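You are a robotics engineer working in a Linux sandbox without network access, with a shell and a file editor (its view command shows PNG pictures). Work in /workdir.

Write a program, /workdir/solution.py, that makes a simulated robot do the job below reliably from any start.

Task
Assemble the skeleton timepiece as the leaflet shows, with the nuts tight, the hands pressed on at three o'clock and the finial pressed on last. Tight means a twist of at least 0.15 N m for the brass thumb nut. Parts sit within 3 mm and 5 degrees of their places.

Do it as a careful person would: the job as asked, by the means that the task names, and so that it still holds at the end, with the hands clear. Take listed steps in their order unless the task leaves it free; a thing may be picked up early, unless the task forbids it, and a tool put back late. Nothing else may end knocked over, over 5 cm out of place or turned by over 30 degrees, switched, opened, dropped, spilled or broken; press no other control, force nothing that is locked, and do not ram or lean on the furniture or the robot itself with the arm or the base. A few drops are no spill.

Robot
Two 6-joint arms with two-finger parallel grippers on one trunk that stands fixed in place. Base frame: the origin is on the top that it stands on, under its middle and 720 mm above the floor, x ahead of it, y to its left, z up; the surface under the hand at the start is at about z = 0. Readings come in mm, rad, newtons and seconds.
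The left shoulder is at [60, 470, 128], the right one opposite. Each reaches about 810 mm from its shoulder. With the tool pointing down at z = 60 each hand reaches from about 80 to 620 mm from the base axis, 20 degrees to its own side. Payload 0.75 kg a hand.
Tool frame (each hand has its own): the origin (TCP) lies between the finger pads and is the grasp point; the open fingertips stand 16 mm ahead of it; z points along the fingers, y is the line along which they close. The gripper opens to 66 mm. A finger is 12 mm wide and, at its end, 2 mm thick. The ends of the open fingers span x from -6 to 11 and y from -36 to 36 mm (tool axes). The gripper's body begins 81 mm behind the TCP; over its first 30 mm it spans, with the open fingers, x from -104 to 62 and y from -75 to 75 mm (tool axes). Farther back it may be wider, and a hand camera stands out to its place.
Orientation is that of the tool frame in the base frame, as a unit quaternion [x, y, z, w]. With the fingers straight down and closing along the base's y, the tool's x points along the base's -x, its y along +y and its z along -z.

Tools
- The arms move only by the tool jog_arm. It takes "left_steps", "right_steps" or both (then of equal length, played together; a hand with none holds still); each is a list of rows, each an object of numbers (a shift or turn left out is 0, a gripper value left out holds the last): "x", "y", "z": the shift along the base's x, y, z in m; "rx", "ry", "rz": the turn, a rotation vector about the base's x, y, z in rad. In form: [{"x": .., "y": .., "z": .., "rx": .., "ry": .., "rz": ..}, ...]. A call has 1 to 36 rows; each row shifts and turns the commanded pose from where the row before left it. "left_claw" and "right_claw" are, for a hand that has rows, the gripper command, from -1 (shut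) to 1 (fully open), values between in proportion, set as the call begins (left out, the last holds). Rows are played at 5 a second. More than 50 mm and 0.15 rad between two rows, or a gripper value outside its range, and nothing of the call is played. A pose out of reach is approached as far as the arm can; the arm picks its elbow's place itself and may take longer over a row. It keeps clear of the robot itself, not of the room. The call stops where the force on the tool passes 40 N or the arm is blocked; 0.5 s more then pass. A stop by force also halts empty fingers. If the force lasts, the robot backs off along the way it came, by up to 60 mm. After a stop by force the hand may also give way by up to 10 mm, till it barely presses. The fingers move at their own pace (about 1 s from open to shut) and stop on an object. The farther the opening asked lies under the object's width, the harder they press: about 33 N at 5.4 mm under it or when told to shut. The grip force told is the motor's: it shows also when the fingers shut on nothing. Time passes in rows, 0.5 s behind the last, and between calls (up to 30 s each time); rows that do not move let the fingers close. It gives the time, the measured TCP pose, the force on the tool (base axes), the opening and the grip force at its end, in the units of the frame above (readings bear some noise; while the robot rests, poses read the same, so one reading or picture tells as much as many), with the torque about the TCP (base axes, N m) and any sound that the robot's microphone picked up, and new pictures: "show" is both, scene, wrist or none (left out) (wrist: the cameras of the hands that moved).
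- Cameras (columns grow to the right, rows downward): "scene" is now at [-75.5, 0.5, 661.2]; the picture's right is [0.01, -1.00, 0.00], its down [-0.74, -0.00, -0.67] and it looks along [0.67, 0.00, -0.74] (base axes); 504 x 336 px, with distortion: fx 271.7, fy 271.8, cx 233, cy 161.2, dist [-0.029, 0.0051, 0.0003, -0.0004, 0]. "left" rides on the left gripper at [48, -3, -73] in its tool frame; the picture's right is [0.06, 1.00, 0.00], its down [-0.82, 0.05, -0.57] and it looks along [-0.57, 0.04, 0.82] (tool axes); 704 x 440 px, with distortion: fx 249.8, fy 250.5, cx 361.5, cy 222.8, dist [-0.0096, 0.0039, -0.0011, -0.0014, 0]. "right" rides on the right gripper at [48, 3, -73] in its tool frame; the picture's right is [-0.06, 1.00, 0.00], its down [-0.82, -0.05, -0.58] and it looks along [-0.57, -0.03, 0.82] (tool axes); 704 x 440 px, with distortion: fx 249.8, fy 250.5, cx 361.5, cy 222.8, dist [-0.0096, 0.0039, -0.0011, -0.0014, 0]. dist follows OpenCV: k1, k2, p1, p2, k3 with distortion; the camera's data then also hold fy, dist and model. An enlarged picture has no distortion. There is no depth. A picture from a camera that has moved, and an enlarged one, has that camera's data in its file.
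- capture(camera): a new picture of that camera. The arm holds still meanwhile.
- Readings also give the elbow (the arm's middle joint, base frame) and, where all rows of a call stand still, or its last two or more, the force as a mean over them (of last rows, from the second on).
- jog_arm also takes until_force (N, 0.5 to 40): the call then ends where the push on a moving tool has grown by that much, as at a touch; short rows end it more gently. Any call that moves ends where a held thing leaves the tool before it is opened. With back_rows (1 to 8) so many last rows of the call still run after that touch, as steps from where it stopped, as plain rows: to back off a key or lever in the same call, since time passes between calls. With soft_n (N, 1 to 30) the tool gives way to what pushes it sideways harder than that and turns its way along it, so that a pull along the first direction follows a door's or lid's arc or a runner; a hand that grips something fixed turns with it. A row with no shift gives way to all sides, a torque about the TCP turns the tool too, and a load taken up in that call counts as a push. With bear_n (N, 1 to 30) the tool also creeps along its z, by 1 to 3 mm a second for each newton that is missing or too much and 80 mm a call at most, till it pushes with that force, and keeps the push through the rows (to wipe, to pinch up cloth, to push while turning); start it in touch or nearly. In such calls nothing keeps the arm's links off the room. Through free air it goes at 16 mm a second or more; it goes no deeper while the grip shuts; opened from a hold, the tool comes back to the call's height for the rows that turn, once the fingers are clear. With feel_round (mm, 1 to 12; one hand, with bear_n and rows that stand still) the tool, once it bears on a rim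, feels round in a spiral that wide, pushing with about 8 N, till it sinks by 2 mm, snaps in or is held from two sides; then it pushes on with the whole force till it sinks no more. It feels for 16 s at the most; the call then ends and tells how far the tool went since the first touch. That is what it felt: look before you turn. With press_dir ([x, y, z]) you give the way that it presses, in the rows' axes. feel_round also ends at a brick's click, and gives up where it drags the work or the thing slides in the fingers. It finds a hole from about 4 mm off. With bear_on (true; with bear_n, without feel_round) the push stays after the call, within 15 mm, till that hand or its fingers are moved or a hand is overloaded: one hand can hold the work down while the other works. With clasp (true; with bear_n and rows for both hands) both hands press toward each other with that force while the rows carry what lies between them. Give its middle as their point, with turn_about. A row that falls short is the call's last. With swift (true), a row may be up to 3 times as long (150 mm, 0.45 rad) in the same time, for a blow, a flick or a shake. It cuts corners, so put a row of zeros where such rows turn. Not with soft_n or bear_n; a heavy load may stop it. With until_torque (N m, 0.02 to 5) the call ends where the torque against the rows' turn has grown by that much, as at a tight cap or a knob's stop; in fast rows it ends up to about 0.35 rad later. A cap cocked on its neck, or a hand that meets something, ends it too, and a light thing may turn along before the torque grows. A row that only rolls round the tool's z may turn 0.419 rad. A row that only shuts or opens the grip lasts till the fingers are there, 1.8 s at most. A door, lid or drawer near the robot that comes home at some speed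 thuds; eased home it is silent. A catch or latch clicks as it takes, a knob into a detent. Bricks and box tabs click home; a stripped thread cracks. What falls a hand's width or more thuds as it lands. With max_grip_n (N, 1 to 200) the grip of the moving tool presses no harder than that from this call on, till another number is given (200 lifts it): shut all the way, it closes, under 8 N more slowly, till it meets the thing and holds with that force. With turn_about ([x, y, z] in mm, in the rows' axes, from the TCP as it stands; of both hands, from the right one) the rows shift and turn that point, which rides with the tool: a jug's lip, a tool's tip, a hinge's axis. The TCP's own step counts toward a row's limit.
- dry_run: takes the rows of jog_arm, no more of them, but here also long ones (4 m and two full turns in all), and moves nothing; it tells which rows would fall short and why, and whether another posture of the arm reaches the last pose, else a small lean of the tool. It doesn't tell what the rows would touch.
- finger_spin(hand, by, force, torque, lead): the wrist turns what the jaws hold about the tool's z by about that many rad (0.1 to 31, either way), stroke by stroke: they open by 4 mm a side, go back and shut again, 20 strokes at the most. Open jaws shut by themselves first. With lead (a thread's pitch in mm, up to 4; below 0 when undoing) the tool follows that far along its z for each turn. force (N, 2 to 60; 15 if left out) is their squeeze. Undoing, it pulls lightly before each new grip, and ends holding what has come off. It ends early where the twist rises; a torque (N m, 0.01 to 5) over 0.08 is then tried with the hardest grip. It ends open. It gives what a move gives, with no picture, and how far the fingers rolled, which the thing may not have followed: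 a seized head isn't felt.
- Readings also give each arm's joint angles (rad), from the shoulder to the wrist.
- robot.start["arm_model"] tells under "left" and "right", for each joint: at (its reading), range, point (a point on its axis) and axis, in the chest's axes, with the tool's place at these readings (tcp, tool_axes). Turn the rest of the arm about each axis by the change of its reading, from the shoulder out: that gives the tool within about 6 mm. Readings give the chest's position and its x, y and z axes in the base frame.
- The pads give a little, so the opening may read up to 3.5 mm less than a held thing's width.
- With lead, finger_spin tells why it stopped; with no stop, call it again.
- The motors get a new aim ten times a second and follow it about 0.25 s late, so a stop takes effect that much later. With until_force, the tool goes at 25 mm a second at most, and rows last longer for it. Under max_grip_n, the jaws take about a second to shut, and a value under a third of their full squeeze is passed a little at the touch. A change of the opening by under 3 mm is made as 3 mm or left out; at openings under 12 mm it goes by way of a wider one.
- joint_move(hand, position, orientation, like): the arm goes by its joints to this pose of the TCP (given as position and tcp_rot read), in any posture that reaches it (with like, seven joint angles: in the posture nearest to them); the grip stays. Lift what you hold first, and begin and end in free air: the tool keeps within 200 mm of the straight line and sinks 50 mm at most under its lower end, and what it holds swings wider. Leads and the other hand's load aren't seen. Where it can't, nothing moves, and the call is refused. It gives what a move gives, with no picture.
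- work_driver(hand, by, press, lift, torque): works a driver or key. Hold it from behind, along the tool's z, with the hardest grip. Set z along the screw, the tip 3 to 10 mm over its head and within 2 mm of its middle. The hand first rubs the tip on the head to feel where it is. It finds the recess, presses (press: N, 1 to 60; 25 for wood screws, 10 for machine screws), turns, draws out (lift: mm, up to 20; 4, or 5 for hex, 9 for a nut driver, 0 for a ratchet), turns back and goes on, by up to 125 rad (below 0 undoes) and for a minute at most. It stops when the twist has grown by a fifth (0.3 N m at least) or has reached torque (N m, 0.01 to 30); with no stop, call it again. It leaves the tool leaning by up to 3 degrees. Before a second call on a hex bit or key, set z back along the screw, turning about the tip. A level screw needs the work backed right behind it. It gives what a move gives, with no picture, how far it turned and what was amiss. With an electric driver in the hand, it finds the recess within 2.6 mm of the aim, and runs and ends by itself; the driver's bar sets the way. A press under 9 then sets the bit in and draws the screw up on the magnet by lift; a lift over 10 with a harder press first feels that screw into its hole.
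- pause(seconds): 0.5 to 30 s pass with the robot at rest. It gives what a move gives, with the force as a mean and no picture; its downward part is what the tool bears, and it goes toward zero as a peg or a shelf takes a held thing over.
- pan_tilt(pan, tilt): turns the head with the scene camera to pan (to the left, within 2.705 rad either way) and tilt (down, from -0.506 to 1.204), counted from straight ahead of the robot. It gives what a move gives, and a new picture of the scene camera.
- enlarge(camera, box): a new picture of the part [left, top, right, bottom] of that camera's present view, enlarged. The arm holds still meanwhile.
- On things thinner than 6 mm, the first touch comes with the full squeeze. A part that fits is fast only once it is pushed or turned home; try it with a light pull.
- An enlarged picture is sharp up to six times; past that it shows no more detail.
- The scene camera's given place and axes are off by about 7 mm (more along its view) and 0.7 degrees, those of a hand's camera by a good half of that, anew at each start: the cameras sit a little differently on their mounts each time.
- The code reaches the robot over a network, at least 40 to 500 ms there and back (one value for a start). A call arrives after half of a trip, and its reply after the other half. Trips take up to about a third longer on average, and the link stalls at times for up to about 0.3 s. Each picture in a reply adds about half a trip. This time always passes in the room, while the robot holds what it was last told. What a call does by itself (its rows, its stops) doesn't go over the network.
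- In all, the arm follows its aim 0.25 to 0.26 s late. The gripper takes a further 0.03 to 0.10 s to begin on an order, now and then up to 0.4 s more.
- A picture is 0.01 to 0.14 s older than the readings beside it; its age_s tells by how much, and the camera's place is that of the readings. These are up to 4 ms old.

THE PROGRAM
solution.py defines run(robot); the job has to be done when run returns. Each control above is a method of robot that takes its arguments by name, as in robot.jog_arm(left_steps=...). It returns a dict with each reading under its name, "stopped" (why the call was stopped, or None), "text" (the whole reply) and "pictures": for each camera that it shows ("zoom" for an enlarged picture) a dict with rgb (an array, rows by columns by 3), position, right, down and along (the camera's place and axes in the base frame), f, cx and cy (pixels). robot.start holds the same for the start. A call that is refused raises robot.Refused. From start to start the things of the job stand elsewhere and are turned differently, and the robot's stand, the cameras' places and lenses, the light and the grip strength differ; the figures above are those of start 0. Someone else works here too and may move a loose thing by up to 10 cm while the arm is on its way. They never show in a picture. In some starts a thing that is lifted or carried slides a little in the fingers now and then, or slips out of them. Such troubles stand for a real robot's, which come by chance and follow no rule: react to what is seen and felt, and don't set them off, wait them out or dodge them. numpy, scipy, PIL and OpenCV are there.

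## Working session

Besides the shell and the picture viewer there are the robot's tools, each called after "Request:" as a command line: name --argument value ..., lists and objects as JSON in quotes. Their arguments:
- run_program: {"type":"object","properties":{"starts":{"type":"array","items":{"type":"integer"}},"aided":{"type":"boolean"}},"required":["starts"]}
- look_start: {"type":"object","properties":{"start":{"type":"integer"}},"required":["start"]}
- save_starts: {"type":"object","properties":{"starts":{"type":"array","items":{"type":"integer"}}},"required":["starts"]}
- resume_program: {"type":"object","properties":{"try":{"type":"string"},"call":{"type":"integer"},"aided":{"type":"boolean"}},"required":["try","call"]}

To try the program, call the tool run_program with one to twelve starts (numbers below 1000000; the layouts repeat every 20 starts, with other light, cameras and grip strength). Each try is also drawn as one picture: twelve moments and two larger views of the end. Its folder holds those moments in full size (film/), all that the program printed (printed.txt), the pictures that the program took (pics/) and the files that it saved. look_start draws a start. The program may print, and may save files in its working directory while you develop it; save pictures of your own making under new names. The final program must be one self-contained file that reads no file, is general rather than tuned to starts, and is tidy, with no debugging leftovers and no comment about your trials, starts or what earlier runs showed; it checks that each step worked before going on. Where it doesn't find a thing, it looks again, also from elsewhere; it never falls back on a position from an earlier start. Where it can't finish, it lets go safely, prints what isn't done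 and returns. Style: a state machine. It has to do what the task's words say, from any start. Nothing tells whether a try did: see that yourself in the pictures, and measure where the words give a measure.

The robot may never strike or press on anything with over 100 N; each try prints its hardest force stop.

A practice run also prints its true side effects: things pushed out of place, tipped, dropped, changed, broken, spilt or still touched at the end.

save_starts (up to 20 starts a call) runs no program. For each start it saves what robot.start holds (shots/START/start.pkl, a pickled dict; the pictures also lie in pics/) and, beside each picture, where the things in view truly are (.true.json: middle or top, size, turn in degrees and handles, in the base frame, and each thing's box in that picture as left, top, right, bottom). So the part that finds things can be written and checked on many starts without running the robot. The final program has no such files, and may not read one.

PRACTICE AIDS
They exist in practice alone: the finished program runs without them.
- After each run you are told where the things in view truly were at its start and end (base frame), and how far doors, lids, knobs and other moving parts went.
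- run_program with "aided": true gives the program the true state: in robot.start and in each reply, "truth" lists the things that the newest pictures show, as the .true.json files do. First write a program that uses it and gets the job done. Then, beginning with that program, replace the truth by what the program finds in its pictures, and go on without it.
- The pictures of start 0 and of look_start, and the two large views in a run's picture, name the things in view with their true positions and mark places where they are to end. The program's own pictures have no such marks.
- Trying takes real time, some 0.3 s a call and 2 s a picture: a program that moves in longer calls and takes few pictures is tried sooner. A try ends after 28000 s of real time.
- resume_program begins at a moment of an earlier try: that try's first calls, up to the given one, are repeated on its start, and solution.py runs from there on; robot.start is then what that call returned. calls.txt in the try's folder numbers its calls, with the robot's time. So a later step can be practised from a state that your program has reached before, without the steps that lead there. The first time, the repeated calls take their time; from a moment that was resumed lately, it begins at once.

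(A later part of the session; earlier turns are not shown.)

```bash
cd /workdir && cat src/a_geometry.py src/b_shapes.py src/c_picture.py
```

```text
"""Assembles the skeleton timepiece with two arms and their hand cameras.

Lengths are in mm and angles in rad; a pose is a 4 x 4 matrix in the base frame.
The program is a state machine (class Job, at the end of the file).
"""
from contextlib import suppress
from enum import Enum, auto
from functools import cached_property, lru_cache
from itertools import product

import cv2
import numpy as np
from scipy.spatial.transform import Rotation

cv2.setNumThreads(1)
rad = np.radians
EX, EY, EZ = np.eye(3)


# ---------------------------------------------------------------- geometry

def unit(v):
    v = np.asarray(v, float)
    return v / np.maximum(np.linalg.norm(v, axis=-1, keepdims=True), 1e-12)


def cross(a, b):
    a, b = np.asarray(a, float), np.asarray(b, float)
    return a[..., [1, 2, 0]] * b[..., [2, 0, 1]] - a[..., [2, 0, 1]] * b[..., [1, 2, 0]]


def rot(v):
    return cv2.Rodrigues(np.asarray(v, float))[0]


def rotvec(R):
    return Rotation.from_matrix(R[:3, :3]).as_rotvec()


def pose(p=(0, 0, 0), R=None):
    T = np.eye(4)
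    T[:3, 3] = p
    if R is not None:
        T[:3, :3] = R
    return T


def turn(v):
    return pose(R=rot(v))


def raised(T, height):
    return pose(EZ * height) @ T


def inv(T):
    return pose(-T[:3, :3].T @ T[:3, 3], T[:3, :3].T)


def apply(T, X):
    return np.asarray(X, float) @ T[:3, :3].T + T[:3, 3]


def square_up(M):
    u, _, v = np.linalg.svd(np.asarray(M, float))
    return u @ v


def wrap(a):
    return (a + np.pi) % (2 * np.pi) - np.pi


def angle(a, b):
    return float(np.arccos(np.clip(unit(a) @ unit(b), -1, 1)))


def heading(v):
    return float(np.arctan2(v[1], v[0]))


def swing(a, b):
    """The shortest rotation that takes direction a to direction b."""
    axis = cross(a, b)
    if np.linalg.norm(axis) < 1e-9:
        axis = cross(a, EX if abs(unit(a)[0]) < 0.9 else EY)
    return rot(unit(axis) * angle(a, b))


def moved(T, twist, pivot):
    """T turned about a pivot by twist[:3], then shifted by twist[3:]."""
    R = rot(twist[:3])
    return pose(R @ (T[:3, 3] - pivot) + pivot + twist[3:], R @ T[:3, :3])


def ring(r, z, n, phase=0.0):
    a = (np.arange(n) + phase) * 2 * np.pi / n
    return np.c_[r * np.cos(a), r * np.sin(a), np.full(n, float(z))]


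# ------------------------------------------------------------------ shapes
# A shape is a list of solids. Each solid tells where its edges lie as seen from
# an eye (points and tangents), which points it hides, and how far points are from it.

BRASS, STEEL, DARK, GROUND = range(4)


def outside(aside, z, z0, z1):
    """Signed distance from a prism, given the distance from its outline."""
    beyond = np.maximum(z0 - z, z - z1)
    return np.hypot(np.maximum(aside, 0), np.maximum(beyond, 0)) + np.minimum(np.maximum(aside, beyond), 0)


class Round:
    """A cylinder or cone on the z axis through `at`, with or without a bore."""

    def __init__(self, colour, z0, z1, r0, r1=None, bore=0.0, edges="tbwi", at=(0, 0)):
        self.colour, self.z0, self.z1, self.bore, self.use = colour, z0, z1, bore, edges
        self.r0, self.r1 = r0, r0 if r1 is None else r1
        self.at = np.array([at[0], at[1], 0.0])

    def edges(self, eye):
        """The edges named in `use`: top rim, bottom rim, wall outline, inner rims."""
        eye = eye - self.at
        circles = [(self.r1, self.z1)] * ("t" in self.use) + [(self.r0, self.z0)] * ("b" in self.use)
        if self.bore and "i" in self.use:
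            circles += [(self.bore, self.z1 if eye[2] > self.z0 else self.z0)]
        found = []
        for r, z in circles:
            X = ring(r, z, int(np.clip(3 * r + 16, 16, 64)), 0.3)
            found.append((X + self.at, unit(cross(EZ, X))))
        slope = (self.r1 - self.r0) / (self.z1 - self.z0)
        cosine = (self.r0 + slope * (eye[2] - self.z0)) / max(np.hypot(eye[0], eye[1]), 1e-6)
        if "w" in self.use and abs(cosine) < 0.98:
            n = int(np.clip((self.z1 - self.z0) / 1.5, 2, 14))
            s = (np.arange(n)[:, None] + 0.5) / n
            for side in (-1, 1):
                a = heading(eye) + side * np.arccos(cosine)
                out = np.array([np.cos(a), np.sin(a), 0])
                A, B = out * self.r0 + EZ * self.z0, out * self.r1 + EZ * self.z1
                found.append((A + s * (B - A) + self.at, np.tile(side * unit(B - A), (n, 1))))
        return found

    def hides(self, X, eye, margin):
        X, d = X - self.at, eye - X
        dz = np.where(np.abs(d[:, 2]) < 1e-6, 1e-6, d[:, 2])
        ta, tb = (self.z0 - margin - X[:, 2]) / dz, (self.z1 + margin - X[:, 2]) / dz
        lo, hi = np.maximum(np.minimum(ta, tb), 0), np.minimum(np.maximum(ta, tb), 1)
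        slope = (self.r1 - self.r0) / (self.z1 - self.z0)
        r, dr = self.r0 + margin + slope * (X[:, 2] - self.z0), slope * dz
        a = d[:, 0] ** 2 + d[:, 1] ** 2 - dr ** 2
        b = X[:, 0] * d[:, 0] + X[:, 1] * d[:, 1] - r * dr
        t = np.stack([lo, hi, np.clip(-b / np.where(a > 1e-9, a, 1e-9), lo, hi)])
        rho = np.hypot(X[:, 0] + t * d[:, 0], X[:, 1] + t * d[:, 1])
        return (lo < hi) & (rho < r + t * dr).any(0) & (rho[:2].max(0) > self.bore - margin)

    def distance(self, X):
        z = X[..., 2]
        r = np.interp(z, [self.z0, self.z1], [self.r0, self.r1])
        return outside(np.hypot(X[..., 0] - self.at[0], X[..., 1] - self.at[1]) - r, z, self.z0, self.z1)

    def corners(self):
        return np.vstack([ring(self.r0, self.z0, 20), ring(self.r1, self.z1, 20)]) + self.at


class Hole(Round):
    """A bore through another solid: its upper rim, and as much of its lower rim as shows through it."""

    def edges(self, eye):
        top, bottom = (ring(self.r0, z, 28, 0.3) for z in (self.z1, self.z0))
        tangents, eye = unit(cross(EZ, top)), eye - self.at
        bottom = bottom + (eye - bottom) * (self.z1 - self.z0) / max(eye[2] - self.z0, 1)
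        shown = np.hypot(bottom[:, 0], bottom[:, 1]) < self.r0 - 0.3
        return [(top + self.at, tangents), (bottom[shown] + self.at, tangents[shown])]


class Slab:
    """A convex outline (counter-clockwise), drawn out from z0 to z1."""
    bore = 0.0

    def __init__(self, colour, z0, z1, outline, step=1.5):
        self.colour, self.z0, self.z1, self.step = colour, z0, z1, step
        self.outline = np.c_[np.array(outline, float), np.zeros(len(outline))]
        self.sides = np.roll(self.outline, -1, axis=0) - self.outline
        self.normals = unit(cross(self.sides, EZ))

    def edges(self, eye):
        found = []
        for A, side in zip(self.outline, self.sides):
            n = max(1, int(np.linalg.norm(side) / self.step))
            X = A + side * (np.arange(n)[:, None] + 0.5) / n
            found += [(X + EZ * z, np.tile(unit(side), (n, 1))) for z in (self.z0, self.z1)]
        return found

    def hides(self, X, eye, margin):
        N = np.vstack([self.normals, EZ, -EZ])
        limit = np.r_[(self.normals * self.outline).sum(1), self.z1, -self.z0] + margin
        rate, room = (eye - X) @ N.T, limit - X @ N.T
        t = room / np.where(np.abs(rate) < 1e-9, 1e-9, rate)
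        lo, hi = np.where(rate < -1e-9, t, 0).max(1), np.where(rate >= -1e-9, t, 1).min(1)
        return np.maximum(lo, 0) < np.minimum(hi, 1)

    def distance(self, X):
        aside = (X @ self.normals.T - (self.normals * self.outline).sum(1)).max(-1)
        return outside(aside, X[..., 2], self.z0, self.z1)

    def corners(self):
        return np.vstack([self.outline + EZ * self.z0, self.outline + EZ * self.z1])


class Lines:
    """Straight edges, each given by its two ends and a count of points. They hide nothing."""
    colour = DARK

    def __init__(self, lines):
        self.found = [(np.linspace(A, B, n), np.tile(unit(np.subtract(B, A)), (n, 1))) for A, B, n in lines]

    def edges(self, eye):
        return self.found

    def hides(self, X, eye, margin):
        return np.zeros(len(X), bool)


class Mounted:
    """A part at pose T, as a solid of the plate's shape. It has some play there, so few of its edges are used."""
    colour = None

    def __init__(self, solids, T):
        self.solids, self.T = solids, T

    def edges(self, eye):
        found = [edge for solid in self.solids if solid.colour is not None for edge in solid.edges(apply(inv(self.T), eye))]
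        return [(apply(self.T, X[::3]), tangents[::3] @ self.T[:3, :3].T) for X, tangents in found]

    def hides(self, X, eye, margin):
        return hidden(self.solids, self.T, X, eye, margin)


def rectangle(half_x, half_y):
    return [(half_x, -half_y), (half_x, half_y), (-half_x, half_y), (-half_x, -half_y)]


def hidden(solids, T, X, eye, margin):
    """Which of the points X (base frame) the solids at pose T hide from the eye."""
    back = inv(T)
    X, eye = apply(back, X), apply(back, eye)
    mask = np.zeros(len(X), bool)
    for solid in solids:
        mask |= solid.hides(X, eye, margin)
    return mask


def visible_edges(solids, T, eye):
    """Edge points and tangents of a shape, in its own frame, that the eye can see, and which are firm.

    The edges of a solid with no colour, such as a ring of teeth, show only in places.
    """
    local = apply(inv(T), eye)
    found = [(X, tangents, np.full(len(X), solid.colour is not None)) for solid in solids for X, tangents in solid.edges(local)]
    X, tangents, firm = (np.concatenate(column) for column in zip(*found))
    seen = ~hidden(solids, np.eye(4), X, local, -0.06)
    return X[seen], tangents[seen], firm[seen]


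# ---------------------------------------------------------------- pictures

class Picture:
    """A picture with its lens and the best known pose of its camera."""

    def __init__(self, data, camera):
        self.rgb = np.asarray(data["rgb"])
        self.camera = camera
        self.f = np.array([data["f"], data.get("fy", data["f"])], float)
        self.centre = np.array([data["cx"], data["cy"]], float)
        self.dist = data.get("dist")
        self.size = np.array(self.rgb.shape[1::-1])
        self.blocked = np.zeros(self.rgb.shape[:2], np.uint8)
        self.slopes = {}

    @cached_property
    def tone(self):
        return cv2.GaussianBlur(np.sqrt(self.rgb.astype(np.float32) + 12) * 20, (0, 0), 0.9)

    @property
    def eye(self):
        return self.camera[:3, 3]

    def project(self, X):
        X = (np.asarray(X, float) - self.eye) @ self.camera[:3, :3]
        depth = np.maximum(X[..., 2], 1.0)
        x, y = X[..., 0] / depth, X[..., 1] / depth
        if self.dist is not None:
            k1, k2, p1, p2 = self.dist[:4]
            r = np.minimum(x * x + y * y, 4.0)
            k = 1 + k1 * r + k2 * r * r
            x, y = x * k + 2 * p1 * x * y + p2 * (r + 2 * x * x), y * k + p1 * (r + 2 * y * y) + 2 * p2 * x * y
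        return np.stack([x, y], -1) * self.f + self.centre

    def rays(self, uv):
        xy = (np.atleast_2d(uv).astype(float) - self.centre) / self.f
        if self.dist is not None:
            xy = cv2.undistortPoints(xy[:, None], np.eye(3), np.array(self.dist, float))[:, 0]
        return unit(np.c_[xy, np.ones(len(xy))] @ self.camera[:3, :3].T)

    def on_level(self, uv, z):
        rays = self.rays(uv)
        return self.eye + rays * ((z - self.eye[2]) / np.minimum(rays[:, 2], -0.05))[:, None]

    def scale(self, point):
        """Pixels per mm at a point."""
        return self.f[0] / max((point - self.eye) @ self.camera[:3, 2], 10.0)

    def shows(self, uv, border=3):
        inside = ((uv > border) & (uv < self.size - 1 - border)).all(-1)
        index = np.clip(np.round(uv), 0, self.size - 1).astype(int)
        return inside & (self.blocked[index[..., 1], index[..., 0]] == 0)

    def covers(self, corners, point, margin):
        """Whether a point is seen within so many mm of a convex body."""
        hull = cv2.convexHull(self.project(corners).astype(np.float32))
        return cv2.pointPolygonTest(hull, tuple(self.project(point)), True) > -margin * self.scale(point)

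    def block(self, corners):
        """Leaves out the part of the picture that a convex body covers."""
        hull = cv2.convexHull(np.clip(self.project(corners), -2e4, 2e4).astype(np.int32))
        cv2.fillConvexPoly(self.blocked, hull, 1)

    def sample(self, image, uv):
        uv = uv.astype(np.float32)
        return cv2.remap(image, uv[..., 0], uv[..., 1], cv2.INTER_LINEAR, borderMode=cv2.BORDER_REPLICATE)

    def slope(self, step):
        """Edge directions (as doubled angles, saturating with contrast) at 1 / step of the size."""
        if step not in self.slopes:
            small = cv2.GaussianBlur(self.tone, (0, 0), 0.6 * step)[::step, ::step]
            gx, gy = (cv2.Sobel(small, cv2.CV_32F, i, 1 - i, scale=0.125) for i in (1, 0))
            c, s = (gx * gx - gy * gy).sum(2), 2 * (gx * gy).sum(2)
            power = np.hypot(c, s) + 1e-6
            gain = (self.blocked[::step, ::step] == 0) / (np.sqrt(power) * (np.sqrt(power) + 5))
            self.slopes[step] = np.dstack([c * gain, s * gain]).astype(np.float32)
        return self.slopes[step]

    def nearest_edges(self, uv, normals, reach):
        """For each point, the offset along its normal to the likeliest edge, and that edge's strength."""
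        k = np.arange(-reach - 1.5, reach + 1.51, 0.5)
        line = uv[:, None] + k[None, :, None] * normals[:, None]
        side = 1.2 * normals[:, None, ::-1] * [-1, 1]
        before, middle, after = (self.sample(self.tone, line + o * side) for o in (-1, 0, 1))
        profile = (before + middle + after) / 3
        g = np.linalg.norm(profile[:, 2:] - profile[:, :-2], axis=2)
        askew = np.linalg.norm(after - before, axis=2)[:, 2:-2] / 2.4
        k, inner = k[2:-2], g[:, 1:-1]
        peak = (inner >= g[:, :-2]) & (inner >= g[:, 2:]) & (askew < 0.8 * inner)
        merit = np.where(peak, inner / (inner + 12) * np.exp(-0.5 * (k / (0.7 * reach)) ** 2), 0)
        i, j = np.arange(len(uv)), merit.argmax(1)
        a, b, c = g[i, j], g[i, j + 1], g[i, j + 2]
        offset = k[j] + np.clip(0.25 * (a - c) / np.minimum(a - 2 * b + c, -1e-6), -0.3, 0.3)
        return offset, np.where(merit[i, j] > 0, b, 0)


class Outline:
    """The edges that a shape at pose T should show in one picture."""

    def __init__(self, picture, solids, T, screens=()):
        X, tangents, firm = visible_edges(solids, T, picture.eye)
        X, tangents = apply(T, X), tangents @ T[:3, :3].T
        uv = picture.project(X)
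        seen = picture.shows(uv)
        for other, where in screens:
            seen[seen] = ~hidden(other, where, X[seen], picture.eye, 0.8)
        self.X, self.uv, self.firm = X[seen], uv[seen], firm[seen]
        along = unit(picture.project(self.X + 0.05 * tangents[seen]) - self.uv)
        self.normals = along[:, ::-1] * [-1, 1]
        self.picture = picture

    def best_shift(self, reach, step):
        """The shift in pixels, within reach, that lays the outline on edges, and how well it does."""
        if len(self.uv) < 8:
            return np.zeros(2), -1.0
        field = self.picture.slope(step)
        n = int(np.ceil(reach / step))
        field = cv2.copyMakeBorder(field, n + 1, n + 1, n + 1, n + 1, cv2.BORDER_CONSTANT)
        doubled = np.c_[self.normals[:, 0] ** 2 - self.normals[:, 1] ** 2, 2 * self.normals.prod(1)].astype(np.float32)
        total = np.zeros((2 * n + 1, 2 * n + 1), np.float32)
        for (u, v), d in zip(np.round(self.uv / step).astype(int) + 1, doubled):
            total += field[v:v + 2 * n + 1, u:u + 2 * n + 1] @ d
        v, u = np.unravel_index(total.argmax(), total.shape)
        return (np.array([u, v]) - n) * float(step), float(total[v, u]) / (len(self.uv) + 10)

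    def measure(self, reach, pivot):
        """Offsets to the picture's edges (pixels), their weights, and their rates under a twist."""
        picture = self.picture
        if len(self.uv) == 0:
            return np.zeros(0), np.zeros(0), np.zeros((0, 6))
        offset, strength = picture.nearest_edges(self.uv, self.normals, reach)
        weight = np.where(strength > 2.5, strength / (strength + 6), 0)
        rate = np.stack([((picture.project(self.X + 0.01 * e) - self.uv) * self.normals).sum(1) * 100
                         for e in (EX, EY, EZ)], 1)
        return offset, weight, np.c_[cross(self.X - pivot, rate), rate]


class Fit:
    """A shape's pose as fitted to edges, the share of its outline that met one, and its information matrix."""

    def __init__(self, T, support, information, pivot, count):
        self.T, self.support, self.information, self.pivot, self.count = T, support, information, pivot, count


def stiffness(turns, shifts, axes=np.eye(3)):
    """The information matrix of a prior with these deviations about and along the given axes."""
    frame = np.kron(np.eye(2), axes)
    return frame @ np.diag(1 / np.r_[np.ones(3) * turns, np.ones(3) * shifts] ** 2) @ frame.T


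def fit_edges(pictures, solids, T, centre, prior, reaches, screens=(), expected=None):
    """Refines the pose T of a shape so that its edges lie on those in the pictures.

    `centre` is the point of the shape that it turns about, `prior` holds it near the
    pose `expected`, and `reaches` lists how far edges are sought in each round (pixels).
    """
    expected = T if expected is None else expected
    for reach in reaches:
        pivot = apply(T, centre)
        outlines = [Outline(picture, solids, T, screens) for picture in pictures]
        offset, weight, J = (np.concatenate(m) for m in zip(*[outline.measure(reach, pivot) for outline in outlines]))
        error = np.r_[rotvec(T[:3, :3] @ expected[:3, :3].T), pivot - apply(expected, centre)]
        twist = np.zeros(6)
        for spread in (max(reach / 2, 0.8), max(reach / 4, 0.6), max(reach / 6, 0.5)):
            w = weight / (1 + ((J @ twist - offset) / spread) ** 2) ** 2 / (1 + spread ** 2)
            information = J.T @ (J * w[:, None])
            twist = np.linalg.solve(information + prior, J.T @ (w * offset) - prior @ error)
        T = moved(T, twist, pivot)
    met = (weight > 0) * np.exp(-0.5 * (J @ twist - offset) ** 2)
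    due = np.where(np.concatenate([outline.firm for outline in outlines]), 1, 0.35)
    return Fit(T, float(met @ due / (due @ due + 5)), information, apply(T, centre), len(offset))


def seek_edges(picture, solids, guesses, centre, prior, reach, screens=(), keep=3, expected=None):
    """Slides each guessed pose across the view by up to `reach` mm, and refines the best few."""
    scale = picture.scale(apply(guesses[0], centre))
    step = int(np.clip(round(0.35 * scale), 1, 4))
    ranked = []
    for T in guesses:
        shift, merit = Outline(picture, solids, T, screens).best_shift(reach * scale, step)
        point = apply(T, centre)
        ray = picture.rays(picture.project(point) + shift)[0]
        ranked.append((merit, pose(picture.eye + ray * np.linalg.norm(point - picture.eye) - point) @ T))
    ranked.sort(key=lambda item: -item[0])
    reaches = (2 + 1.5 * step, 2 + step, 3, 2, 2)
    fits = [fit_edges([picture], solids, T, centre, prior, reaches, screens, expected) for _, T in ranked[:keep]]
    return max(fits, key=lambda fit: fit.support)
```

```bash
cd /workdir && cat src/d_parts.py src/e_search.py
```

```text
# ------------------------------------------------------------------- parts
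# A part's frame has its origin in the middle of its foot and z up its bore.

class Kind:
    """A kind of part: its shape, and the bands (radius, from z, to z) where fingers may hold it.

    It is `keyed` if it matters which way it points. `plainness` tells how readily its edges
    are met in pictures, `vividness` how well its colours usually stand out.
    """

    def __init__(self, name, solids, bands=(), keyed=False, reversible=False, plainness=1.0, vividness=0.55):
        self.name, self.solids, self.bands = name, solids, bands
        self.keyed, self.reversible, self.plainness, self.vividness = keyed, reversible, plainness, vividness
        self.corners = np.vstack([solid.corners() for solid in solids])
        self.height = self.corners[:, 2].max()
        self.centre = EZ * (self.height + self.corners[:, 2].min()) / 2
        self.radius = np.linalg.norm(self.corners - self.centre, axis=1).max()
        self.lumps = [solid.corners() for solid in solids] if self.radius > 100 else [self.corners]
        self.painted = [(solid, solid.corners()) for solid in solids if solid.colour is not None]

    def distance(self, X):
        return np.minimum.reduce([solid.distance(X) for solid in self.solids])

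    def resting_tilts(self):
        """The tilts at which the part lies still on a level."""
        tilts = rad(np.arange(-1, 181))
        height = -(np.c_[np.sin(tilts), 0 * tilts, np.cos(tilts)] @ (self.corners - self.centre).T).min(1)
        return [tilt for tilt, a, b, c in zip(tilts[1:], height, height[1:], height[2:]) if b < min(a, c) - 0.02]


class Thing:
    """A part, or the plate, with its best known pose."""

    def __init__(self, kind, T):
        self.kind, self.T, self.mounted = kind, T, False

    @property
    def middle(self):
        return apply(self.T, self.kind.centre)


def arbor(z):
    """The steel tube of a wheel, split where its disc sits."""
    return [Round(STEEL, 0, z, 5.75, bore=2.5, edges="bwi"), Round(STEEL, z, 44, 5.75, bore=2.5, edges="twi")]


def wheel(name, colour, top, tips, roots, inner, plainness=1.0):
    disc = [Round(None, top - 2, top, tips, bore=inner, edges="tb"),
            Round(None, top - 2, top, roots, bore=inner, edges="t"),
            Round(colour, top - 2, top, (tips + roots) / 2 - 0.3, bore=inner, edges="i"),
            Round(STEEL, top - 9, top - 3, 7.5, edges="")]
    return Kind(name, arbor(top - 2) + disc, [(5.75, top, 44)], plainness=plainness)


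def pointer(name, half_width, shoulder, length):
    blade = [(5.5, -half_width), (shoulder, -half_width), (length, 0), (shoulder, half_width), (5.5, half_width)]
    return Kind(name, [Slab(DARK, 0, 1.5, blade, 1), Round(DARK, 0, 10, 6.2, bore=2.5)], [(6.2, 0, 10)], keyed=True, plainness=0.9)


def anchor_arms():
    pieces = [(5, -2.2), (16.4, 10.9), (15.4, 14.9), (3.3, -0.1)], [(16.4, 10.9), (19.6, 18.4), (15.4, 19.4), (15.4, 14.9)]
    pieces += tuple([(-x, y) for x, y in piece[::-1]] for piece in pieces)
    return [Slab(DARK, 27.9, 31.7, piece) for piece in pieces]


def disc_mark(z, r, at=(0, 0)):
    return Round(DARK, z - 0.1, z + 0.01, r, edges="t", at=at)


BARREL = Kind("mainspring barrel", [Round(BRASS, 0, 12, 25, bore=2.5, edges="bwi"), Round(BRASS, 12, 14, 28.8, edges=""),
                                    Round(None, 12, 14, 29.8, edges="tb"), Round(None, 12, 14.01, 27.8, edges="t"),
                                    arbor(14)[1]], [(5.75, 14, 44)], plainness=1.1, vividness=0.75)
CENTRE = wheel("center wheel", BRASS, 19, 26.8, 24.8, 22)
THIRD = wheel("third wheel", BRASS, 23, 22.8, 20.8, 18)
FOURTH = wheel("fourth wheel", BRASS, 27, 19.8, 17.8, 15)
ESCAPE = wheel("escape wheel", STEEL, 31, 14.2, 12.2, 10, 0.87)
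ANCHOR = Kind("pallet anchor", arbor(28) + anchor_arms(), [(5.75, 32, 44)], keyed=True, vividness=0.33)
STEM = Kind("bell stem", [Round(DARK, 0, 50, 8, bore=3.5)], [(8, 0, 50)], reversible=True, vividness=0.38)
PILLAR = Kind("brass pillar", [Round(BRASS, 0, 4, 9, bore=3.5), Round(BRASS, 4, 41, 7, edges="w"),
                               Round(BRASS, 41, 45, 9, bore=3.5)], [(7, 5, 40)], reversible=True, plainness=0.9)
BELL = Kind("steel bell", [Round(None, 0, 8, 26, edges="bw"), Round(STEEL, 8, 14, 24, 22, edges=""),
                           Round(STEEL, 14, 19.9, 22, 10, edges=""), disc_mark(20, 3.7)], [(26, 0, 8)],
            plainness=1.15, vividness=0.8)
BRIDGE = Kind("bridge bar", [Slab(BRASS, 0, 8, rectangle(10, 124), 3)]
              + [Hole(DARK, 0, 8, r, at=(0, y)) for r, y in ((3.4, 112), (3.1, 32), (3.4, -112))], [(10, 0, 8)], keyed=True)
NUT = Kind("brass thumb nut", [Round(BRASS, 0, 4, 7, bore=3.35, edges="bwi"), Round(None, 3.9, 4, 7, edges="t"),
                               Round(BRASS, 4, 13, 11, bore=3.35, edges=""), Round(BRASS, 12.9, 13, 11, bore=3.35, edges="i"),
                               Round(None, 4, 13, 11.5, bore=3.35, edges="tbw"),
                               Round(None, 4, 13, 11, bore=3.35, edges="t")], [(11.5, 4, 13)], plainness=1.2, vividness=0.6)
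DIAL = Kind("clock face", [Round(None, 0, 4, 6, edges=""), Round(BRASS, 4, 13, 28),
                           Round(STEEL, 13, 13.4, 27.05, edges="t"), disc_mark(13.4, 2.96)], [(28, 4, 13)], keyed=True, vividness=0.7)
HOUR = pointer("hour hand", 2.5, 11.9, 16.9)
MINUTE = pointer("minute hand", 1.5, 18.2, 26.2)
FINIAL = Kind("finial", [Round(BRASS, 0, 8.5, 6.5, bore=2.5, edges="bwi"), Round(BRASS, 8.5, 10.7, 6.5, 5.95, edges="tw"),
                         Round(BRASS, 10.7, 12.4, 5.95, 3.5, edges="w"), Round(BRASS, 12.4, 13, 3.5, 1, edges="")], [(6.5, 0, 9)],
              plainness=0.88)

# The plate's frame has its origin in the middle of the brass sheet, on top. Its pins stand in a row along y.
ROW = -22
BELL_STUD = (38, -50)
STUDS = [(ROW, 118), (ROW, -106), BELL_STUD]
TALL_PIN = (ROW, 38)
STUD_TOP, PIN_TOP, TALL_PIN_TOP = 62.7, 40, 90
MAT, TABLE, PLATE_LEVEL = 10, 0, 36


def pin(at, top):
    return [Round(STEEL, 0, top - 2, 2, edges="bw", at=at), Round(STEEL, top - 2, top, 2, 0.9, edges="tw", at=at)]


def stud(at):
    return [Round(STEEL, 0, 52, 3, edges="bw", at=at), Round(STEEL, 52, STUD_TOP - 0.6, 3, edges="w", at=at),
            Round(STEEL, STUD_TOP - 0.6, STUD_TOP, 3, 2.4, edges="t", at=at)]


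PLATE_BODY = [Slab(BRASS, -22, -5, rectangle(72.2, 134.4), 8), Slab(BRASS, -1.4, 0, rectangle(65.05, 127.55), 4)]
PLATE_POSTS = sum([pin((ROW, y), PIN_TOP) for y in (75, 4, -26, -53, -80)] + [stud(at) for at in STUDS],
                  pin(TALL_PIN, TALL_PIN_TOP))
PLATE = Kind("plate", PLATE_BODY + PLATE_POSTS, keyed=True)
KINDS = [BARREL, CENTRE, THIRD, FOURTH, ESCAPE, ANCHOR, STEM, PILLAR, BELL, NUT, DIAL, HOUR, MINUTE, FINIAL]


class Step:
    """One step of the leaflet: which part goes on which post, how high it sits, and which way it points."""

    def __init__(self, kind, post, top, height, yaw=0, fixing="SEAT", mouth=0, bore=(0, 0)):
        self.kind, self.fixing = kind, fixing
        self.tip = np.array([*post, top], float)
        self.mouth = np.array([*bore, mouth], float)
        self.seat = pose([*post, height], rot(EZ * rad(yaw))) @ pose([-bore[0], -bore[1], 0])
        self.travel = top - height - mouth
        self.bite = 1.9 if kind in (NUT, FINIAL) else 3.5


LEAFLET = [
    Step(BARREL, (ROW, 75), PIN_TOP, 0),
    Step(CENTRE, TALL_PIN, TALL_PIN_TOP, 0),
    Step(THIRD, (ROW, 4), PIN_TOP, 0),
    Step(FOURTH, (ROW, -26), PIN_TOP, 0),
    Step(ESCAPE, (ROW, -53), PIN_TOP, 0),
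    Step(ANCHOR, (ROW, -80), PIN_TOP, 0),
    Step(STEM, BELL_STUD, STUD_TOP, 0),
    *[Step(PILLAR, post, STUD_TOP, 0) for post in STUDS[:2]],
    Step(BELL, BELL_STUD, STUD_TOP, 33, mouth=17),
    Step(BRIDGE, TALL_PIN, TALL_PIN_TOP, 45, bore=(0, 32)),
    *[Step(NUT, post, STUD_TOP, 53, fixing="SCREW") for post in STUDS],
    Step(DIAL, TALL_PIN, TALL_PIN_TOP, 53),
    Step(HOUR, TALL_PIN, TALL_PIN_TOP, 66.4, yaw=-90, fixing="PRESS"),
    Step(MINUTE, TALL_PIN, TALL_PIN_TOP, 76.4, fixing="PRESS"),
    Step(FINIAL, TALL_PIN, TALL_PIN_TOP, 86.4, fixing="PRESS"),
]
BRIDGE_END = Step(BRIDGE, STUDS[1], STUD_TOP, 45, bore=(0, -112))


# ----------------------------------------------------------- finding things

def ramp(x, zero, one):
    return np.clip((x - zero) / (one - zero), 0, 1)


def grown(mask, radius):
    return cv2.distanceTransform((mask == 0).astype(np.uint8), cv2.DIST_L2, 5) <= radius


def bulky(mask, density):
    """The parts of a mask that are far larger than any part of the timepiece."""
    return grown(~grown(~mask, 38 * density), 40 * density) & mask


def mat_colour(picture):
    """The colour of the blue mat in a picture, or None if too little of it shows."""
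    rgb = picture.rgb[::4, ::4].reshape(-1, 3).astype(float)
    blue = (rgb[:, 2] > 1.2 * rgb[:, 0]) & (rgb[:, 2] > 0.97 * rgb[:, 1]) & (rgb[:, 1] > 55)
    return np.median(rgb[blue], axis=0) if blue.mean() > 0.04 else None


class Plan:
    """A picture laid out on a level round a point, each cell rated as brass, steel, dark or ground."""

    def __init__(self, picture, mat, centre, half, density):
        self.picture, self.level, self.density = picture, centre[2], density
        self.origin = centre[:2] - half
        x, y = np.meshgrid(*[np.arange(low, high, 1 / density) for low, high in zip(self.origin, centre[:2] + half)])
        self.points = np.dstack([x, y, np.full(x.shape, self.level)]).astype(np.float32)
        uv = picture.project(self.points)
        self.seen = picture.shows(uv, 0)
        blur = max(0.5 * picture.f[0] / (picture.eye[2] - self.level) / density, 0.5)
        rgb = picture.sample(cv2.GaussianBlur(picture.rgb.astype(np.float32), (0, 0), blur), uv)
        r, g, b = np.moveaxis(np.log((rgb + 6) / np.float32(mat + 6)), 2, 0)
        red, yellow = ramp(r - g, 0.06, 0.18), ramp(r - b, 0.78, 1.05)
        dark = ramp(r, -0.8, -1.15) * (1 - red * yellow)
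        share = np.dstack([red * yellow, red * (1 - yellow) * (1 - dark), dark, (1 - red) * (1 - dark)])
        self.ground = share[..., GROUND] * self.seen
        self.blue = (self.ground > 0.7) & (b - g > -0.25)
        self.worth = (share - 0.4 * share[..., GROUND:] - np.float32([0.3, 0.1, 0.3, 0.35])) * self.seen[..., None]

    def cells(self, X):
        eye = self.picture.eye
        X = eye + (X - eye) * ((self.level - eye[2]) / np.minimum(X[:, 2:] - eye[2], -20))
        return (X[:, :2] - self.origin) * self.density

    def stamp(self, kind, T):
        """A painting of a part at pose T with ground round it, and the cell where its corner lies."""
        eye, border = apply(inv(T), self.picture.eye), int(np.ceil((1.5 + 0.08 * kind.radius) * self.density))
        cells = self.cells(apply(T, kind.corners))
        corner = np.floor(cells.min(0)).astype(int) - border
        image = np.zeros(tuple((np.ceil(cells.max(0)).astype(int) - corner + border + 1)[::-1]) + (4,), np.float32)

        def outline(X):
            return cv2.convexHull(np.round((self.cells(apply(T, X)) - corner) * 8).astype(np.int32))

        for solid, corners in sorted(kind.painted, key=lambda item: -abs(eye[2] - (item[0].z0 + item[0].z1) / 2)):
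            outlines = [outline(corners)]
            if solid.bore:
                outlines.append(outline(ring(solid.bore, solid.z1 if eye[2] > solid.z0 else solid.z0, 16)))
            cv2.fillPoly(image, outlines, tuple(np.eye(4)[solid.colour]), shift=3)
            if 0 < solid.bore < 5:
                cv2.fillConvexPoly(image, outlines[1], (0, 0.3, 0.7, 0), shift=3)
        body = image.sum(2)
        image[..., GROUND] = cv2.dilate(body, np.ones((2 * border + 1,) * 2, np.uint8)) - body
        return image, corner

    def match(self, kind, T, reach):
        """Slides a part's painting by up to `reach` mm; gives the area that it explains (mm2) and its pose."""
        stamp, corner = self.stamp(kind, T)
        n = int(np.ceil(reach * self.density))
        shift = np.float32([[1, 0, n - corner[0]], [0, 1, n - corner[1]]])
        window = cv2.warpAffine(self.worth, shift, (stamp.shape[1] + 2 * n, stamp.shape[0] + 2 * n), flags=cv2.INTER_NEAREST)
        _, best, _, place = cv2.minMaxLoc(cv2.matchTemplate(window, stamp, cv2.TM_CCORR))
        height = self.picture.eye[2]
        nearness = (height - apply(T, kind.centre)[2]) / (height - self.level)
        return best / self.density ** 2, pose(np.r_[(np.array(place) - n) / self.density * nearness, 0]) @ T

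    def most(self, kind, T):
        """The area that a part's painting at pose T could explain at best."""
        return (self.stamp(kind, T)[0] @ [0.7, 0.9, 0.7, 0.25]).sum() / self.density ** 2

    def level_at(self, point):
        """The height of what lies round a point: the mat, the table, or something between."""
        near = (np.linalg.norm(self.points[..., :2] - point[:2], axis=2) < 32) & (self.ground > 0.7)
        return MAT * (self.blue[near].sum() + 1) / (near.sum() + 1)

    def covered(self, things, margin=4):
        """The cells that these things cover in this view."""
        mask = np.zeros(self.seen.shape, np.uint8)
        for thing in things:
            for corners in thing.kind.lumps:
                cv2.fillConvexPoly(mask, cv2.convexHull(np.round(self.cells(apply(thing.T, corners))).astype(np.int32)), 1)
        return grown(mask, margin * self.density)

    def strange(self):
        """How surely each cell shows something other than ground."""
        return (ramp(self.ground, 0.7, 0.3) * self.seen).astype(np.float32)

    def small(self):
        """The same, without bulky things and long straight ones."""
        strange, length = self.strange(), int(85 * self.density) | 1
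        closed = cv2.morphologyEx(strange, cv2.MORPH_CLOSE, np.ones((3, 3), np.uint8))
        slight = ~bulky((closed > 0.5) | ~self.seen, self.density)
        straight = [cv2.morphologyEx(closed * slight, cv2.MORPH_OPEN, np.ones(shape, np.uint8)) for shape in ((1, length), (length, 1))]
        return np.maximum(strange - cv2.dilate(np.maximum(*straight), np.ones((3, 3), np.uint8)), 0) * slight

    def within(self, reach):
        return np.linalg.norm(self.points - self.picture.eye, axis=2) < reach

    def spots(self, things, reach):
        """Points near the middle of the view where something small and unknown stands out, and how much."""
        small = self.small() * ~self.covered(things)
        fine, broad = (cv2.GaussianBlur(small, (0, 0), width * self.density) for width in (4, 12))
        merit = (fine + 0.5 * broad) * self.within(reach) * (fine > 0.3)
        while merit.max() > 0:
            best = np.unravel_index(merit.argmax(), merit.shape)
            yield self.points[best].astype(float), float(fine[best])
            cv2.circle(merit, (int(best[1]), int(best[0])), int(24 * self.density), 0, -1)


def postures(kind, tilts):
    """Rotations of a part, spread over these tilts."""
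    spins = np.arange(0, 2 * np.pi, np.pi / 4 if np.sin(max(tilts)) > 0.01 else np.pi / 12) if kind.keyed and kind is not DIAL else [0]
    for tilt in tilts:
        if tilt <= np.pi / 2 + 0.01 or not kind.reversible:
            for way in np.linspace(0, 2 * np.pi, max(1, round((32 if len(tilts) == 1 else 16) * np.sin(tilt))), endpoint=False):
                for spin in spins:
                    yield rot(tilt * np.array([np.cos(way), np.sin(way), 0])) @ rot(EZ * spin)


def resting(kind, R, eye, point, level):
    """The pose of a part, turned by R, that touches a level and has its middle on the ray from the eye to a point."""
    height = level - ((kind.corners - kind.centre) @ R[2]).min()
    middle = eye + (point - eye) * (height - eye[2]) / (point[2] - eye[2])
    return pose(middle - R @ kind.centre, R)


def best_matches(plan, kind, point, tilts, reach, count):
    """The poses in which a part, lying about a point, best explains the colours there, each after its merit."""
    level = plan.level_at(point)

    def attempt(R, near, reach):
        return plan.match(kind, resting(kind, R, plan.picture.eye, near, level), reach)

    matches = []
    for area, T in sorted((attempt(R, point, reach) for R in postures(kind, tilts)), key=lambda match: -match[0]):
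        if len(matches) < count and all(angle(T[:3, 2], other[:3, 2]) > 0.6 for _, other in matches):
            matches.append((area, T))
    for step in (0.2, 0.1, 0.05) * (len(tilts) > 1):
        for i, (_, T) in enumerate(matches):
            turns = np.vstack([np.zeros(3), T[:3, :3].T[:2 + kind.keyed], -T[:3, :3].T[:2 + kind.keyed]]) * step
            matches[i] = max((attempt(rot(v) @ T[:3, :3], apply(T, kind.centre), 3) for v in turns), key=lambda match: match[0])
    return matches


def refine(picture, kind, T, screens=(), reach=2.5, tilt=0.08, depth=5):
    """Fits a part's edges, starting from a pose that may be some mm and degrees off."""
    middle, (x, y, z) = apply(T, kind.centre), T[:3, :3].T
    away = unit(middle - picture.eye)
    axes = [tilt * x, tilt * y] * (tilt > 0.03) + [0.09 * z] * (kind.keyed and kind is not DIAL)
    turns = [np.zeros(3)] + axes + [-v for v in axes]
    guesses = [moved(T, np.r_[v, d * away], middle) for v in turns for d in (-depth, 0, depth)]
    prior = stiffness([tilt + 0.005, tilt + 0.005, 0.1], 4, T[:3, :3])
    return seek_edges(picture, kind.solids, guesses, kind.centre, prior, reach, screens)


def turn_dial(picture, T):
    """The dial's pose turned so that its x points at the red numeral, or None if that doesn't show."""
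    X = np.stack([ring(r, DIAL.height, 720) for r in np.arange(14, 25.1, 0.5)])
    uv = picture.project(apply(T, X))
    rgb, seen = picture.sample(picture.rgb.astype(np.float32), uv) + 10, picture.shows(uv)
    red, light = np.log(rgb[..., 0] / rgb[..., 1]), rgb[..., 0] / np.median(rgb[..., 0])
    ink = ramp(red - np.median(red), 0.2, 0.45) * seen * (light > 0.45)
    toward = np.tensordot(ink, unit(X[..., :2]), 2)
    if np.linalg.norm(toward) < max(36, 0.7 * ink.sum()):
        return None
    strokes = cv2.morphologyEx(np.tile(light[-6:], 3), cv2.MORPH_BLACKHAT, np.ones((1, 15), np.uint8))[:, 720:1440]
    strokes = cv2.GaussianBlur(np.tile((strokes * seen[-6:]).mean(0), 3)[None].astype(np.float32), (0, 0), 1.5)[0, 720:1440]
    near = int(round(np.degrees(heading(toward)) * 2)) + np.arange(-14, 15)
    ticks = [60 * hour for hour in range(12) if hour % 3]
    return T @ turn(EZ * rad(near[strokes[(near[:, None] + ticks) % 720].sum(1).argmax()] / 2))


class Guess:
    """A part that may lie in a picture, with how well its edges and its colours agree."""

    def __init__(self, plan, kind, T, screens, tilt):
        fit = refine(plan.picture, kind, T, screens, tilt=tilt)
        for wider in (0.25, 0.15) * (tilt > 0):
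            if 0.4 < fit.support / kind.plainness < 0.8:
                fit = max(fit, refine(plan.picture, kind, fit.T, screens, tilt=wider), key=lambda fit: fit.support)
        turned = turn_dial(plan.picture, fit.T) if kind is DIAL else None
        self.kind, self.T = kind, fit.T if turned is None else turned
        area = plan.match(kind, fit.T, 1)[0]
        lowest = apply(fit.T, kind.corners)[:, 2].min()
        likeness = np.sqrt(ramp(area / plan.most(kind, fit.T) / kind.vividness, 0.4, 0.9))
        plausible = likeness * (TABLE - 9 < lowest < MAT + 12)
        self.trust = fit.support / kind.plainness * plausible * (1 if tilt == 0 and fit.T[2, 2] > 0 else 0.85)
        self.merit = self.trust ** 6 * area


class Sighting:
    """A close picture of a point where a part may lie."""

    def __init__(self, picture, mat, point):
        self.picture, self.mat, self.point = picture, mat, point

    def identify(self, kinds, others, tipped):
        """The best guess at which of these kinds of part it is, standing flat or (if `tipped`) lying anyhow."""
        plan = Plan(self.picture, self.mat, self.point, 75, 1.25)
        others = [thing for thing in others if np.linalg.norm(thing.middle - self.point) < 70 + thing.kind.radius]
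        plan.worth[plan.covered(others, 0)] *= 0.2
        screens = [(thing.kind.solids, thing.T) for thing in others]
        matches = []
        for kind in kinds:
            reach = min(30, 10 + kind.radius)
            ways = [([0], 1, 0)] + [([np.pi], 1, 0)] * (kind is NUT or tipped and kind is not BELL and not kind.reversible)
            if kind is BELL:
                ways.append((rad([0, 20]), 1, 0.08))
            elif tipped:
                ways += [([0], 1, 0.25), (rad([90]), 1, 0.08), (rad(np.arange(20, 161, 20)), 3, 0.08)]
            for tilts, count, leeway in ways:
                for area, T in best_matches(plan, kind, self.point, tilts, reach, count):
                    likeness = area / plan.most(kind, T) / kind.vividness
                    if likeness > 0.5:
                        matches.append((min(likeness, 1.2) * np.sqrt(area), kind, T, leeway))
        matches.sort(key=lambda match: -match[0])
        guesses = [Guess(plan, kind, T, screens, leeway) for _, kind, T, leeway in matches[:12 if tipped else 7]]
        best = max(guesses, key=lambda guess: guess.merit, default=None)
        return best and max((guess for guess in guesses if guess.kind is best.kind), key=lambda guess: guess.trust)


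def seek_bridge(picture, mat, near, reach, others):
    """Looks for the bridge in a wide picture; gives its fit or None."""
    plan, T = Plan(picture, mat, near[:3, 3], reach + 140, 0.4), near
    plan.worth[plan.covered(others)] = 0
    for reach, turns in (reach, np.arange(-1.56, 1.57, 0.06)), (8, np.arange(-0.04, 0.05, 0.01)):
        area, T = max((plan.match(BRIDGE, T @ turn(EZ * a), reach) for a in turns), key=lambda match: match[0])
    if area < 2000:
        return None
    return max((fit_edges([picture], BRIDGE.solids, T @ turn(EZ * a), BRIDGE.centre, stiffness(0.02, 8), (5, 4, 3, 2, 2))
                for a in (0, np.pi)), key=lambda fit: fit.support)
```

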